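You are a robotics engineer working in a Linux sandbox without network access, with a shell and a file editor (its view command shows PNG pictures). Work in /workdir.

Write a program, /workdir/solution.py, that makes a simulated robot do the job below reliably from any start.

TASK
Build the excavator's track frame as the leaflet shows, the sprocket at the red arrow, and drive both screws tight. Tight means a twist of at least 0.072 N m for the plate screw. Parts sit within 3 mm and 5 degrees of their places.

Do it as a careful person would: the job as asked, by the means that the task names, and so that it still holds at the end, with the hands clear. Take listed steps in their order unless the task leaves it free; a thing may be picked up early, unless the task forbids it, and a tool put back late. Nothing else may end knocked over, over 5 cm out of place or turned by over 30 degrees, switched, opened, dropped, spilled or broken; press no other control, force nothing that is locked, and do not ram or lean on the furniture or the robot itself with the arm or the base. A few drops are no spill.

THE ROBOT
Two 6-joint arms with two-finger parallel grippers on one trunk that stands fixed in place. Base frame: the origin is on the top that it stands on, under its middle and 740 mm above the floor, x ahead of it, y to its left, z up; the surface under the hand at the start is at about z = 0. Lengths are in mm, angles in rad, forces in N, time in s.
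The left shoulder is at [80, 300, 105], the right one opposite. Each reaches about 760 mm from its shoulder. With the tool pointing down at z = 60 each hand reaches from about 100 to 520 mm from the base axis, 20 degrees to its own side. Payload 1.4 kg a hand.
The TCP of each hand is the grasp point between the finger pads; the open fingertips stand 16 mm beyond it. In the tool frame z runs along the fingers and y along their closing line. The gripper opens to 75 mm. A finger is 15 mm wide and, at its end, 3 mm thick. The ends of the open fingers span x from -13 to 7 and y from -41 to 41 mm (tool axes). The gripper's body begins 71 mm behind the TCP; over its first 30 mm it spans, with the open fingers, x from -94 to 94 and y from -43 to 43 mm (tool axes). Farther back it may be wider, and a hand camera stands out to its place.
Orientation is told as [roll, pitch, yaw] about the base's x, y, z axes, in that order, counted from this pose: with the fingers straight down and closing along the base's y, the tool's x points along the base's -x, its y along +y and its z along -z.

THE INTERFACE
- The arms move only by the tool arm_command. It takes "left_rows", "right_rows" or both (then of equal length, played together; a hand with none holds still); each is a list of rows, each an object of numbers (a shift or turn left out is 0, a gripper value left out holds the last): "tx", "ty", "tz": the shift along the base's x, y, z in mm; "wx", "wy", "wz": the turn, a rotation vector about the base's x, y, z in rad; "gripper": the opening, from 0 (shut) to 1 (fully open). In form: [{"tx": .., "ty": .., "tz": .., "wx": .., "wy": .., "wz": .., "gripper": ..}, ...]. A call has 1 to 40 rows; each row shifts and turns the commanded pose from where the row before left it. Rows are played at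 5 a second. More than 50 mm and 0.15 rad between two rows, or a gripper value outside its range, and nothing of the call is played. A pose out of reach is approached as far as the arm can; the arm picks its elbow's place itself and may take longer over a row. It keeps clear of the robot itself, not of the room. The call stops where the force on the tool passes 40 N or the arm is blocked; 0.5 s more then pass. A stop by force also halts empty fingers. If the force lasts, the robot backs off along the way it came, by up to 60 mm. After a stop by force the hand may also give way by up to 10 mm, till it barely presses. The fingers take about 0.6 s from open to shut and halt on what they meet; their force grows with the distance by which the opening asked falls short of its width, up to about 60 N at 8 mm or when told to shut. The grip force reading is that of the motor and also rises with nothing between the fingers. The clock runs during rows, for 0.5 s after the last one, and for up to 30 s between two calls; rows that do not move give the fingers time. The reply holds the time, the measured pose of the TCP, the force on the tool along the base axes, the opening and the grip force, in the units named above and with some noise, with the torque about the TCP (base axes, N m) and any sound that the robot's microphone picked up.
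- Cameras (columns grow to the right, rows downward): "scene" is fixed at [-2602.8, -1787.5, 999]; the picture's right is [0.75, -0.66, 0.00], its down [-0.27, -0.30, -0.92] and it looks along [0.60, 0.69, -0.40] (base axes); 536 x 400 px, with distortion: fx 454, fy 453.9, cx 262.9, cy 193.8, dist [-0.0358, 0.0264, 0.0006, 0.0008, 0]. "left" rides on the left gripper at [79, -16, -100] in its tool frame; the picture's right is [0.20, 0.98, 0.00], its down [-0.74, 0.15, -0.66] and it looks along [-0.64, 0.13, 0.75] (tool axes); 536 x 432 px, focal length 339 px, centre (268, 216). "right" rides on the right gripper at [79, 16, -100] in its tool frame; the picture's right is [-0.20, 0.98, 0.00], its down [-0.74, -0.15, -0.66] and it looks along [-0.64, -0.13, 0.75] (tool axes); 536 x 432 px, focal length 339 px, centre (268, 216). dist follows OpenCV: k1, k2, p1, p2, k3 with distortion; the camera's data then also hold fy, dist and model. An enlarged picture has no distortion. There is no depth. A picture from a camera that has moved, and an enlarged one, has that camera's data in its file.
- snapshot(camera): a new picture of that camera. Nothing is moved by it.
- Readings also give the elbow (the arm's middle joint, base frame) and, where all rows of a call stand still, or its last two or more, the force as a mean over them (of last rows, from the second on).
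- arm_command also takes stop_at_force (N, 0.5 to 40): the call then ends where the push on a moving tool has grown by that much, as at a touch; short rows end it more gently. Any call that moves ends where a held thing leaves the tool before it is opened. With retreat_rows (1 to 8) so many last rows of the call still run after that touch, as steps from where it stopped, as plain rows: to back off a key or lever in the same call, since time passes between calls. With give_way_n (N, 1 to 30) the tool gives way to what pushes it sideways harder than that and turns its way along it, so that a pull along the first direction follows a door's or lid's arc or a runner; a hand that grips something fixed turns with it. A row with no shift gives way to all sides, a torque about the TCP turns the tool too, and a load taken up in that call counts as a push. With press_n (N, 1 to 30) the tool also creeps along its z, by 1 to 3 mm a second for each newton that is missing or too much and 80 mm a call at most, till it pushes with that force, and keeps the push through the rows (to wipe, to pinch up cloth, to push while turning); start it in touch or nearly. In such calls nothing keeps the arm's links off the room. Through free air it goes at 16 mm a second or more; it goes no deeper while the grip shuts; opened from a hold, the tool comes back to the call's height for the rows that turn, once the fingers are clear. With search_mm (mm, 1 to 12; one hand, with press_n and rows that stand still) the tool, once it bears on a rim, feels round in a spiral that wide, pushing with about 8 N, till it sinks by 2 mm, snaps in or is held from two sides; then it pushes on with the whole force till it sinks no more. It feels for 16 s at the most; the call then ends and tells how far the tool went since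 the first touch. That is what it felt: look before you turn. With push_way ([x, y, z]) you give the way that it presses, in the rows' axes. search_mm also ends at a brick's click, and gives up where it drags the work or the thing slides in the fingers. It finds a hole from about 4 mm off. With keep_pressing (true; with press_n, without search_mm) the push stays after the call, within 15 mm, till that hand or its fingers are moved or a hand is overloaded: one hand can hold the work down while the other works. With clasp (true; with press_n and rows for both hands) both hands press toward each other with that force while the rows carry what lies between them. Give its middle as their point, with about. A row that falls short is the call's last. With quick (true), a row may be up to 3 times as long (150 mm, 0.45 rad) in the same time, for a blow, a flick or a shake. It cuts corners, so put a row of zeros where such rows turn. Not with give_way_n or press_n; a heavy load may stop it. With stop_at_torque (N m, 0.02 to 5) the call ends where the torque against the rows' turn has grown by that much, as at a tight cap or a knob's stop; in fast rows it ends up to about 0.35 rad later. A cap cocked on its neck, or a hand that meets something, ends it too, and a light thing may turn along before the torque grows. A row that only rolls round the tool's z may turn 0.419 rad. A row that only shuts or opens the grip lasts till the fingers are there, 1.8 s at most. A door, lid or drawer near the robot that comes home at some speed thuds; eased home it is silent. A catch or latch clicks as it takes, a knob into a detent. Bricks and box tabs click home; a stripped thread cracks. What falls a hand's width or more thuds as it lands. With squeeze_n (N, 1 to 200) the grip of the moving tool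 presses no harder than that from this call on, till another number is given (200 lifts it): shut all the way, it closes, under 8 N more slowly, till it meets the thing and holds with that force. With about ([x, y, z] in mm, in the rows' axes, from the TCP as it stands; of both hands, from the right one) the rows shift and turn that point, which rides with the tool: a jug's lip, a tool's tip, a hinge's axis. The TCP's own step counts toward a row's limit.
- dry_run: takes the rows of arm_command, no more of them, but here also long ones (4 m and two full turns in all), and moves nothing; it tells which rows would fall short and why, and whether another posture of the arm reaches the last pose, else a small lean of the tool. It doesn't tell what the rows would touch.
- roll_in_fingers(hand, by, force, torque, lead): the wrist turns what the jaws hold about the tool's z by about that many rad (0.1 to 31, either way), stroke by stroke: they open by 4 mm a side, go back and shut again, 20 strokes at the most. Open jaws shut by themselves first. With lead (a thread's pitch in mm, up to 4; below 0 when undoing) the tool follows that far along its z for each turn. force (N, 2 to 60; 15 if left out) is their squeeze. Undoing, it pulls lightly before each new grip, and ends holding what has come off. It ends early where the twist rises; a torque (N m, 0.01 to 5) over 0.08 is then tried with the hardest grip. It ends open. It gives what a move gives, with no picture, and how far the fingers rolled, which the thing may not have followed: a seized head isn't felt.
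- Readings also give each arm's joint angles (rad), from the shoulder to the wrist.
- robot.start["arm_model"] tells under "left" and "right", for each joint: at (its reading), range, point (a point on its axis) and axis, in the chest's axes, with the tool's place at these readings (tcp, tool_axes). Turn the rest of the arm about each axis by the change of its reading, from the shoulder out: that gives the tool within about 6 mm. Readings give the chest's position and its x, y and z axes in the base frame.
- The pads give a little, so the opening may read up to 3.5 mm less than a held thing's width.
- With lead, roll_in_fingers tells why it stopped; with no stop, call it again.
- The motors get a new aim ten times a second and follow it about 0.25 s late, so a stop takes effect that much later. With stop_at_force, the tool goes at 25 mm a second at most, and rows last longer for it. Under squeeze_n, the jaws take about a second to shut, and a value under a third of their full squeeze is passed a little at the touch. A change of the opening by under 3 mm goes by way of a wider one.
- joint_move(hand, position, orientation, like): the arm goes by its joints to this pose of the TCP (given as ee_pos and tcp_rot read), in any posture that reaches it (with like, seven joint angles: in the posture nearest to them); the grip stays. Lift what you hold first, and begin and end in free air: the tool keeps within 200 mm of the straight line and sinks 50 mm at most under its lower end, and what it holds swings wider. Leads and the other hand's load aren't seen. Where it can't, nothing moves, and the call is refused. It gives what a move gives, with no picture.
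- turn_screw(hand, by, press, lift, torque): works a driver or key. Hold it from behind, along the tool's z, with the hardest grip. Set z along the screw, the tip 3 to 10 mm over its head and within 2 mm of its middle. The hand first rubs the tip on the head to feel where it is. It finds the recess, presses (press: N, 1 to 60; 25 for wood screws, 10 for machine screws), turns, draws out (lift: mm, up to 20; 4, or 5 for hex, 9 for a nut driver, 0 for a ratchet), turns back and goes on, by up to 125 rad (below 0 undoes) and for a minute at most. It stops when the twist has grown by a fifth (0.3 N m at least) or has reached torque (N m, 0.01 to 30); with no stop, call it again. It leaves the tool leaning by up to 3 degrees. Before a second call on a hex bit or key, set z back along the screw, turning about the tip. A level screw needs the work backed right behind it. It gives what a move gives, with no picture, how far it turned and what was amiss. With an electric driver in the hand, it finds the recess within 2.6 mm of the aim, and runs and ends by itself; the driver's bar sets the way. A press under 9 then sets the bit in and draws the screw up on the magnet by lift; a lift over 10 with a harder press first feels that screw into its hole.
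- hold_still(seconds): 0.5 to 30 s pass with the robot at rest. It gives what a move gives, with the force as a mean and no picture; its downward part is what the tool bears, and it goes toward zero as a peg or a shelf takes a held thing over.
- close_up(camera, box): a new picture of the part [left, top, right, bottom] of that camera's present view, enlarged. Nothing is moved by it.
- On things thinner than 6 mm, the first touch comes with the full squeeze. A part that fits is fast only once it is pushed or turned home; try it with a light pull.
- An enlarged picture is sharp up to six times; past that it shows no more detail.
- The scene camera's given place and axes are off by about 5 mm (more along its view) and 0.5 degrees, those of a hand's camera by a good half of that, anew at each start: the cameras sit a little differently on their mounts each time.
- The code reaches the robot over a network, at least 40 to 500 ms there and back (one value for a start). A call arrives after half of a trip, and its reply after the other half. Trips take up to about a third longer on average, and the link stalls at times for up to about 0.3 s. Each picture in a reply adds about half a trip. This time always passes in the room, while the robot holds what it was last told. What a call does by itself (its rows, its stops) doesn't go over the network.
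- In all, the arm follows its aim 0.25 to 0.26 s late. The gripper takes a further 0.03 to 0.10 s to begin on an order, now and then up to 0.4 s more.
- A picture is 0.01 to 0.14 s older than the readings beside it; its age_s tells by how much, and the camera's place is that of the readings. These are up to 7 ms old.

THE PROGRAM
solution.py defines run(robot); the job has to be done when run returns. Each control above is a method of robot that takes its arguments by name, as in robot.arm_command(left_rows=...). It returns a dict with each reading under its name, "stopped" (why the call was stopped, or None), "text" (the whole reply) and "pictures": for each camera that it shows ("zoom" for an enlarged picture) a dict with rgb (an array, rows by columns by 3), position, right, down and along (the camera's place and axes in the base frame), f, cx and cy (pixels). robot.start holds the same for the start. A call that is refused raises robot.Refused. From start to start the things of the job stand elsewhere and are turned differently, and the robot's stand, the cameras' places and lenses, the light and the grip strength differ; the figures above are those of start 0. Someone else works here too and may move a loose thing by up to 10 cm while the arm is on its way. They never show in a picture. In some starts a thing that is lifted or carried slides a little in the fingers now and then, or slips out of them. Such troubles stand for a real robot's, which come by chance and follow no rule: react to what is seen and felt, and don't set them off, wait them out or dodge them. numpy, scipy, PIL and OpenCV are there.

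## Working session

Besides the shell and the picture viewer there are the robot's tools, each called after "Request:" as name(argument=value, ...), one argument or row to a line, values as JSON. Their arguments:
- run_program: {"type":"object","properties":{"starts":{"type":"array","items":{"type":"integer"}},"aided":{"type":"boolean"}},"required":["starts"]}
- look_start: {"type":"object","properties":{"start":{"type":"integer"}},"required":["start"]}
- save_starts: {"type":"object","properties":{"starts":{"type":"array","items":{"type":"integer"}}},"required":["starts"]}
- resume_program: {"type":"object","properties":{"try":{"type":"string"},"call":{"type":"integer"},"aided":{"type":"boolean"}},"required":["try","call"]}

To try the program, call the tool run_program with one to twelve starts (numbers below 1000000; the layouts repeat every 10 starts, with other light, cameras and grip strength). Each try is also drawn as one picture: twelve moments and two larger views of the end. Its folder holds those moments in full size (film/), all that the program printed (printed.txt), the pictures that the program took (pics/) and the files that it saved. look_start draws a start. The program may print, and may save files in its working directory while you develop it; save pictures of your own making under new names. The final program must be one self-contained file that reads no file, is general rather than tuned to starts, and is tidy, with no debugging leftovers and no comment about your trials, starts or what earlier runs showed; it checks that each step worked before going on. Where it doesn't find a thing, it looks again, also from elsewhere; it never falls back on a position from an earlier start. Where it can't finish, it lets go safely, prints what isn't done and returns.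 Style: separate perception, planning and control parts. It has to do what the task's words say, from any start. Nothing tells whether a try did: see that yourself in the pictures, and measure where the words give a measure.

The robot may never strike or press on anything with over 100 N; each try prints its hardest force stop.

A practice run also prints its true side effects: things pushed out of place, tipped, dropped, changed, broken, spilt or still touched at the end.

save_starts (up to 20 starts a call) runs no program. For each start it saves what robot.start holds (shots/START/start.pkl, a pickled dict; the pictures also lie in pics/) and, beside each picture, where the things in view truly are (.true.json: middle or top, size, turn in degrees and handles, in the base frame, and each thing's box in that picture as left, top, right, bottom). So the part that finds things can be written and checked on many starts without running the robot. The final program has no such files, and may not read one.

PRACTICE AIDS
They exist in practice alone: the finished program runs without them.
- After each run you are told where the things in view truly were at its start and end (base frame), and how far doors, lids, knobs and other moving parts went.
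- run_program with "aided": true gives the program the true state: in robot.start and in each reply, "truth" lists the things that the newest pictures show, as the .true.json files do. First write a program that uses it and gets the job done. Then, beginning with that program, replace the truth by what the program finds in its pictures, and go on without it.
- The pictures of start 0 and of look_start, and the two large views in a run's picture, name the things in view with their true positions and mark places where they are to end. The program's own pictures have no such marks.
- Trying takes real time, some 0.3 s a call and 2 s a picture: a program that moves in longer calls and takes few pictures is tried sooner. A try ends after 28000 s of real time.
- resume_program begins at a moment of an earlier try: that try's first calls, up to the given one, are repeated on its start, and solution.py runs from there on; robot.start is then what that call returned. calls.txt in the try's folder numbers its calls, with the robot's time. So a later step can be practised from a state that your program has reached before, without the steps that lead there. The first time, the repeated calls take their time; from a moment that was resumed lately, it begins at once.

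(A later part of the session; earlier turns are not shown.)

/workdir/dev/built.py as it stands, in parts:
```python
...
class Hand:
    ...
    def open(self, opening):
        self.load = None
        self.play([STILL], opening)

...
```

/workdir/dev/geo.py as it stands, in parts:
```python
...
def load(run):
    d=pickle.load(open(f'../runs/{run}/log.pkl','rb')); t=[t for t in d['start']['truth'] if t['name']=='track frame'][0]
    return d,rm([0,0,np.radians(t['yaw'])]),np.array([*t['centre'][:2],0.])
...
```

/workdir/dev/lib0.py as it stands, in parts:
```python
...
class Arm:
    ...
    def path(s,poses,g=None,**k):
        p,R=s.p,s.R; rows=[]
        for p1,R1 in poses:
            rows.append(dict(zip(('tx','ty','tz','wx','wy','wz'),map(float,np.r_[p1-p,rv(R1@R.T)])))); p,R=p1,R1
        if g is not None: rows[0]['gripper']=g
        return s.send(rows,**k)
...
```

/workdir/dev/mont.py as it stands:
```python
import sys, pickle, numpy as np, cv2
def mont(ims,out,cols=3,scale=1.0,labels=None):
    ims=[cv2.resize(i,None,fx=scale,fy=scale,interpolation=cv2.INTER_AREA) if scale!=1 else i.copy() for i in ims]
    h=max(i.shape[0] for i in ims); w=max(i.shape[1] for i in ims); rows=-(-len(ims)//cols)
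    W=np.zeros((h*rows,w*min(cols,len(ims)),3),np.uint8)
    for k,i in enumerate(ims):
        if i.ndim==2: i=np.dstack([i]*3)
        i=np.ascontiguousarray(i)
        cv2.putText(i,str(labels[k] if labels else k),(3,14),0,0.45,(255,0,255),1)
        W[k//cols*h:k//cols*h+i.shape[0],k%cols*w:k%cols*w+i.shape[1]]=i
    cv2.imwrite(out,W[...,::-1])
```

View /tmp/a.png

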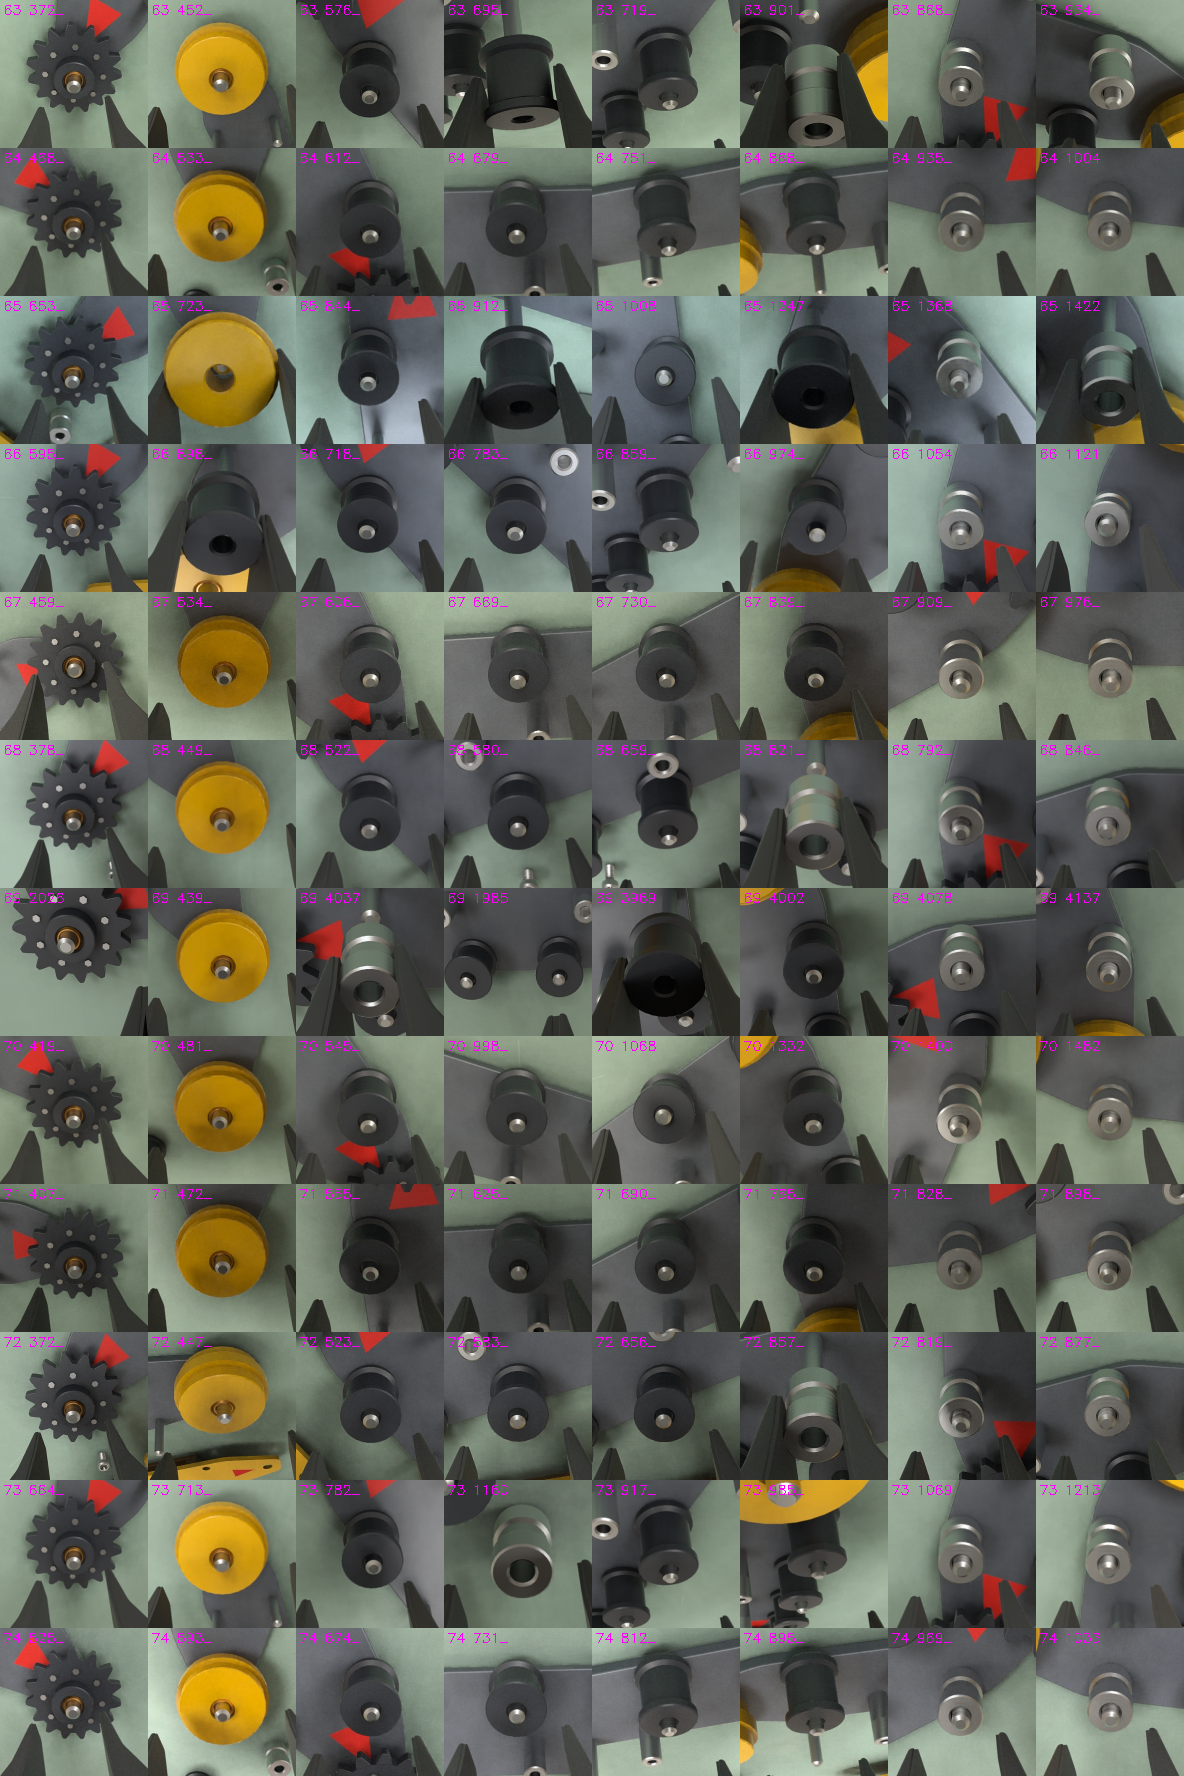

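```bash
cd /workdir/dev; cat > t_end4.py <<'EOF'
import glob,os,cv2,json
from mont import mont
A=[];L=[]
for n,k in ((63,719),(63,934),(65,912),(65,1008),(65,1247),(65,1422),(66,1121),(68,846),(69,4078),(72,877),(73,917),(73,1069)):
    P=sorted(glob.glob(f'/workdir/runs/054_start{n}/pics/*.png'),key=lambda p:int(os.path.basename(p).split('_')[0]))
    P=[p for p in P if int(os.path.basename(p).split('_')[0])>k and json.load(open(p[:-3]+'json'))['f']<370]
    p=P[1] if (n,k) in((65,912),(65,1247),(65,1422)) else P[0]
    A.append(cv2.imread(p)[...,::-1]); L.append(f'{n} {os.path.basename(p)}')
mont(A,'/tmp/a.png',4,0.65,L)
EOF
python t_end4.py; cd ../runs/054_start69; ls pics/*.png | sed 's/.*\///' | sort -n | awk -F_ '$1>2900 && $1<3990' | tr '\n' ' '; awk '$1>2900 && $1<3920 {print $4}' calls.txt | uniq -c | awk '{printf "%s:%s ",$2,$1}' | cut -c1-5000
```

```text
3283_zoom.png 3293_right.png 3297_right.png 3304_zoom.png 3305_zoom.png 3306_zoom.png 3307_zoom.png 3308_zoom.png 3309_zoom.png 3313_zoom.png 3314_zoom.png 3315_zoom.png 3316_zoom.png 3317_zoom.png 3318_zoom.png 3319_zoom.png 3320_zoom.png 3321_zoom.png 3886_zoom.png 3896_zoom.png 3924_zoom.png 3925_zoom.png 3926_zoom.png 3927_zoom.png 3928_zoom.png 3929_zoom.png 3933_zoom.png 3934_zoom.png 3935_zoom.png 3936_zoom.png 3937_zoom.png 3938_zoom.png 3939_zoom.png 3940_zoom.png 3941_zoom.png 3948_zoom.png 3953_zoom.png 3969_zoom.png 3970_right.png 3977_zoom.png 3978_right.png dry_run:228 arm_command:1 dry_run:5 arm_command:1 dry_run:78 arm_command:2 close_up:1 arm_command:1 hold_still:1 arm_command:2 hold_still:1 dry_run:2 arm_command:1 hold_still:1 snapshot:1 dry_run:1 arm_command:1 hold_still:1 snapshot:1 dry_run:1 arm_command:1 dry_run:1 arm_command:1 hold_still:1 close_up:6 dry_run:1 arm_command:1 hold_still:1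 close_up:9 dry_run:1 arm_command:2 dry_run:13 arm_command:1 dry_run:460 arm_command:1 dry_run:5 arm_command:1 dry_run:77 arm_command:2 close_up:1 arm_command:9 close_up:1 arm_command:9 dry_run:1 arm_command:14 dry_run:1 arm_command:1 hold_still:1 close_up:6 dry_run:1 arm_command:1 hold_still:1 close_up:9 dry_run:1 arm_command:2 dry_run:1 arm_command:2 close_up:1 arm_command:4 close_up:1 arm_command:10 dry_run:1 arm_command:3 close_up:1 snapshot:1 arm_command:6 close_up:1 snapshot:1 arm_command:11 
```

View /tmp/a.png

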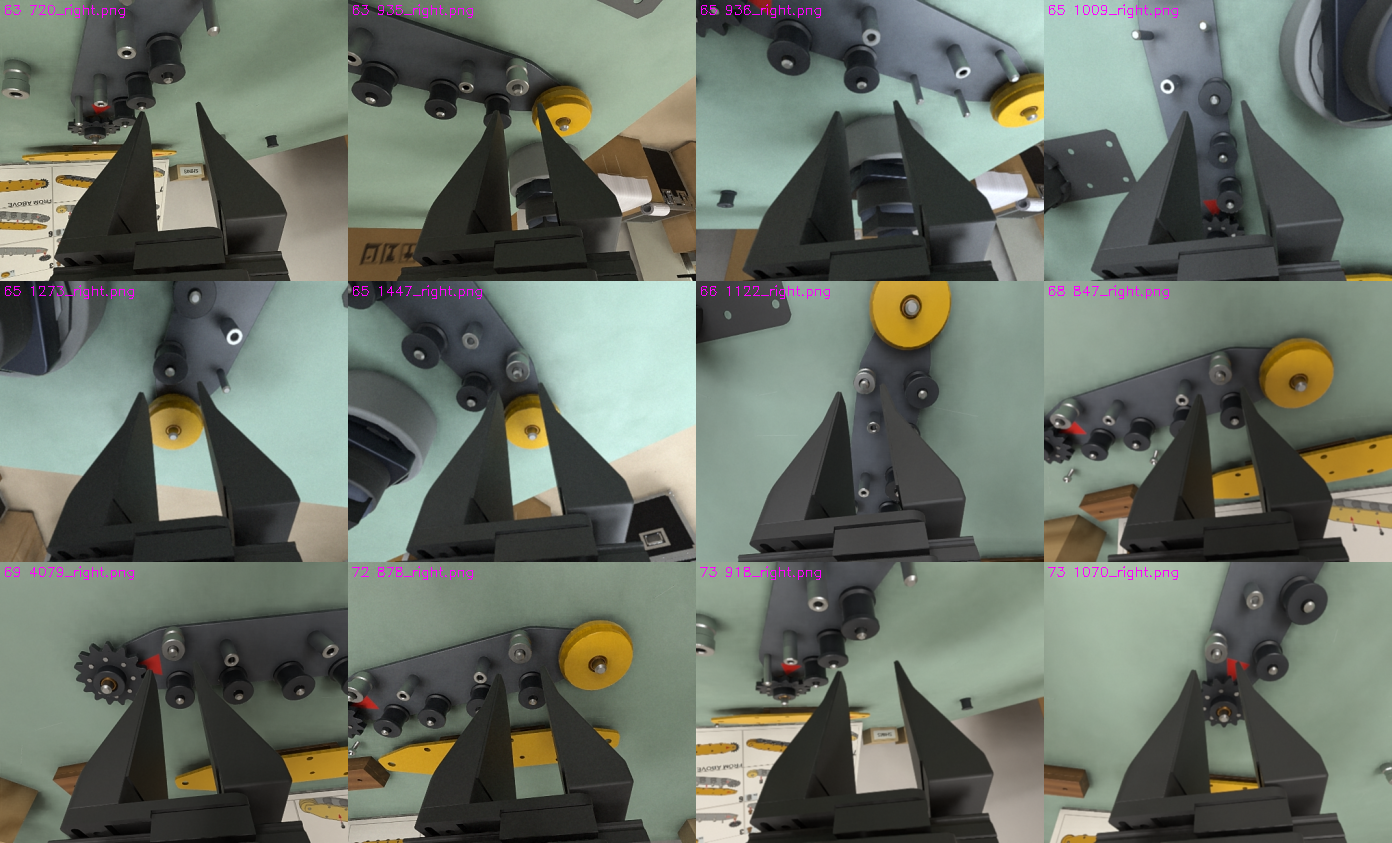

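```bash
cd /workdir/dev; cat > t_end5.py <<'EOF'
import glob,os,cv2,json
from mont import mont
A=[];L=[]
P=sorted(glob.glob(f'/workdir/runs/054_start69/pics/*.png'),key=lambda p:int(os.path.basename(p).split('_')[0]))
N={int(os.path.basename(p).split('_')[0]):p for p in P}
ks=sorted(N); 
print([ (a,b) for a,b in zip(ks,ks[1:]) if b-a>60])
for k in (3283,3309,3321,3886,3896,3928,3941,3948,3953):
    A.append(cv2.imread(N[k])[...,::-1]); L.append(os.path.basename(N[k])); j=json.load(open(N[k][:-3]+'json')); print(k,j['position'],j['along'])
mont(A,'/tmp/a.png',3,0.75,L)
EOF
python t_end5.py; sed -n '3270,3295p;3878,3924p' ../runs/054_start69/calls.txt | grep -v dry_run | tr '\n' ';'
```

```text
[(682, 751), (814, 1383), (2116, 2670), (2707, 3283), (3321, 3886)]
3283 [81.3, 42.8, 103.1] [-0.1262, 0.9851, -0.1169]
3309 [73.5, 39.4, 468.0] [0.1013, -0.0692, -0.9924]
3321 [186.9, 72.5, 466.9] [0.1277, -0.0422, -0.9909]
3886 [88.6, 200.4, 211.1] [-0.1314, -0.2266, -0.9651]
3896 [87.7, 199.7, 172.4] [-0.1323, -0.2228, -0.9658]
3928 [73.7, 40.5, 469.7] [0.1053, -0.0822, -0.9911]
3941 [189.5, 73.0, 465.3] [0.1129, -0.028, -0.9932]
3948 [105.9, -36.0, 187.0] [0.2734, 0.5941, -0.7565]
3953 [107.1, -36.1, 147.8] [0.2749, 0.5931, -0.7568]
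3270 1700.0 s arm_command;3878 1846.7 s arm_command;3879 1846.8 s close_up;3880 1848.3 s arm_command;3881 1849.1 s arm_command;3882 1849.8 s arm_command;3883 1850.6 s arm_command;3884 1850.7 s close_up;3885 1851.5 s arm_command;3886 1852.3 s arm_command;3887 1853.2 s arm_command;3888 1854.0 s arm_command;3889 1854.8 s arm_command;3890 1855.6 s arm_command;3891 1856.3 s arm_command;3892 1857.1 s arm_command;3893 1858.5 s arm_command;3894 1860.5 s arm_command;3896 1865.5 s arm_command;3897 1866.7 s arm_command;3898 1867.5 s arm_command;3899 1867.6 s close_up;3900 1867.7 s snapshot;3901 1868.8 s arm_command;3902 1869.6 s arm_command;3903 1870.4 s arm_command;3904 1871.2 s arm_command;3905 1872.0 s arm_command;3906 1872.8 s arm_command;3907 1872.8 s close_up;3908 1873.1 s snapshot;3909 1874.0 s arm_command;3910 1874.8 s arm_command;3911 1875.6 s arm_command;3912 1876.3 s arm_command;3913 1877.1 s arm_command;3914 1877.9 s arm_command;3915 1878.7 s arm_command;3916 1879.5 s arm_command;3917 1880.3 s arm_command;3918 1881.1 s arm_command;3919 1881.8 s arm_command;3920 1882.6 s arm_command;3921 1883.4 s arm_command;3922 1884.2 s arm_command;3923 1885.0 s arm_command;3924 1885.8 s arm_command;
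```

View /tmp/a.png

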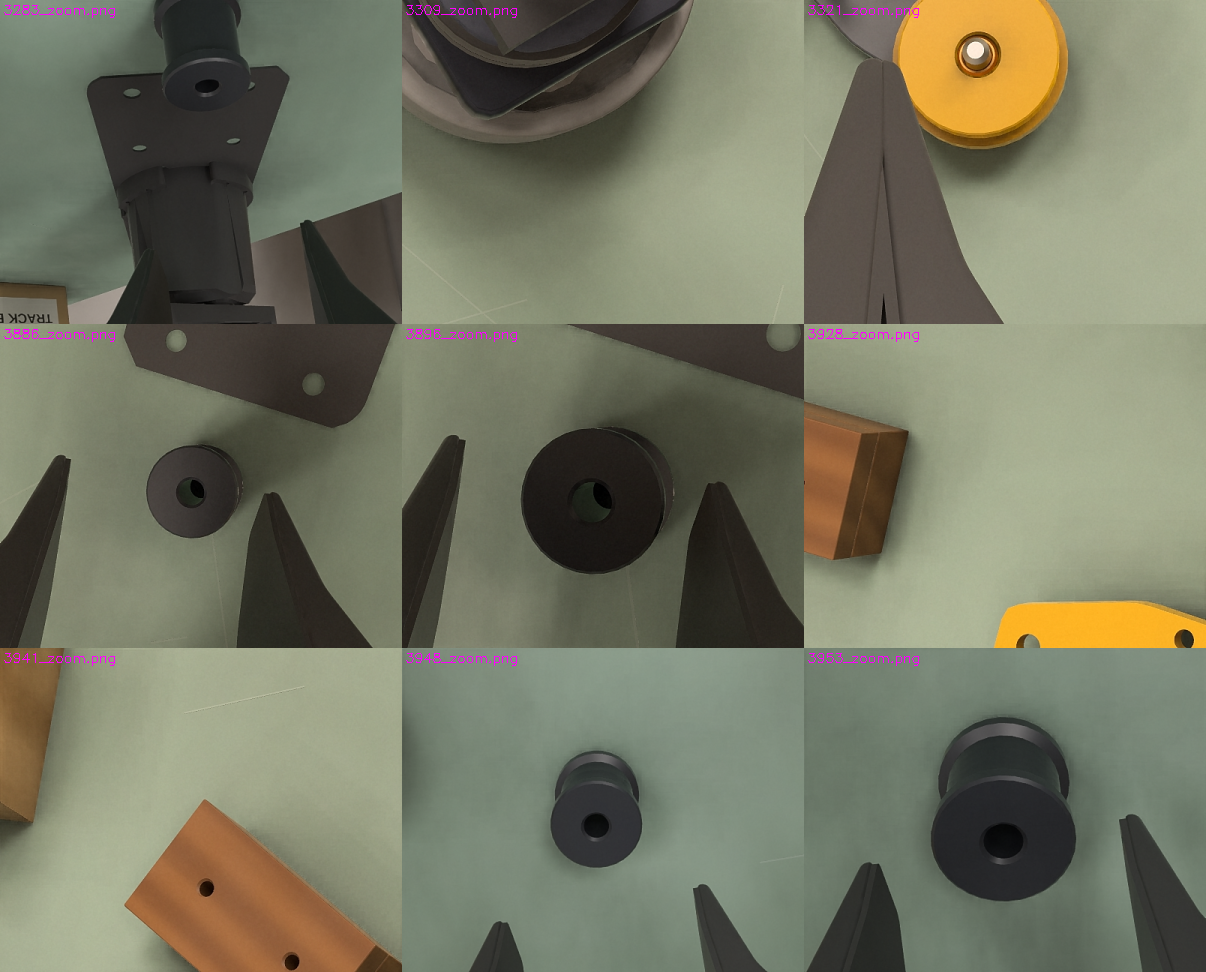

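```bash
cd /workdir; for n in 63 64 65 66 67 68 69 70 71 72 73 74; do cmp solution.py runs/054_start$n/solution.py || echo differs; done; grep -n -i "start [0-9]\|trial\|debug\|earlier run\|truth\|pickle\|imwrite\|TODO" solution.py; grep -n "^ *#" solution.py | grep -v "=====" ; grep -c "left the tool" runs/054_*/printed.txt | grep -v ":0"
```

```text
19:# Geometry
137:# The known shapes: the edges that a camera sees of each, and the solids with which it hides other things
437:# In the leaflet's order; the first axle is the one at the red arrow.
456:# The arm model
606:# Perception: fitting the known shapes to pictures
901:# Perception: what stands on the table
1214:# Planning: room for the arm, its ways, its grasps and the places to look from
1643:# Control: one hand
1900:# Control: getting about over the bench and keeping track of what stands on it
2214:# Control: picking parts up and getting them to where they belong
2439:# The job
runs/054_start70/printed.txt:3
runs/054_start73/printed.txt:2
```

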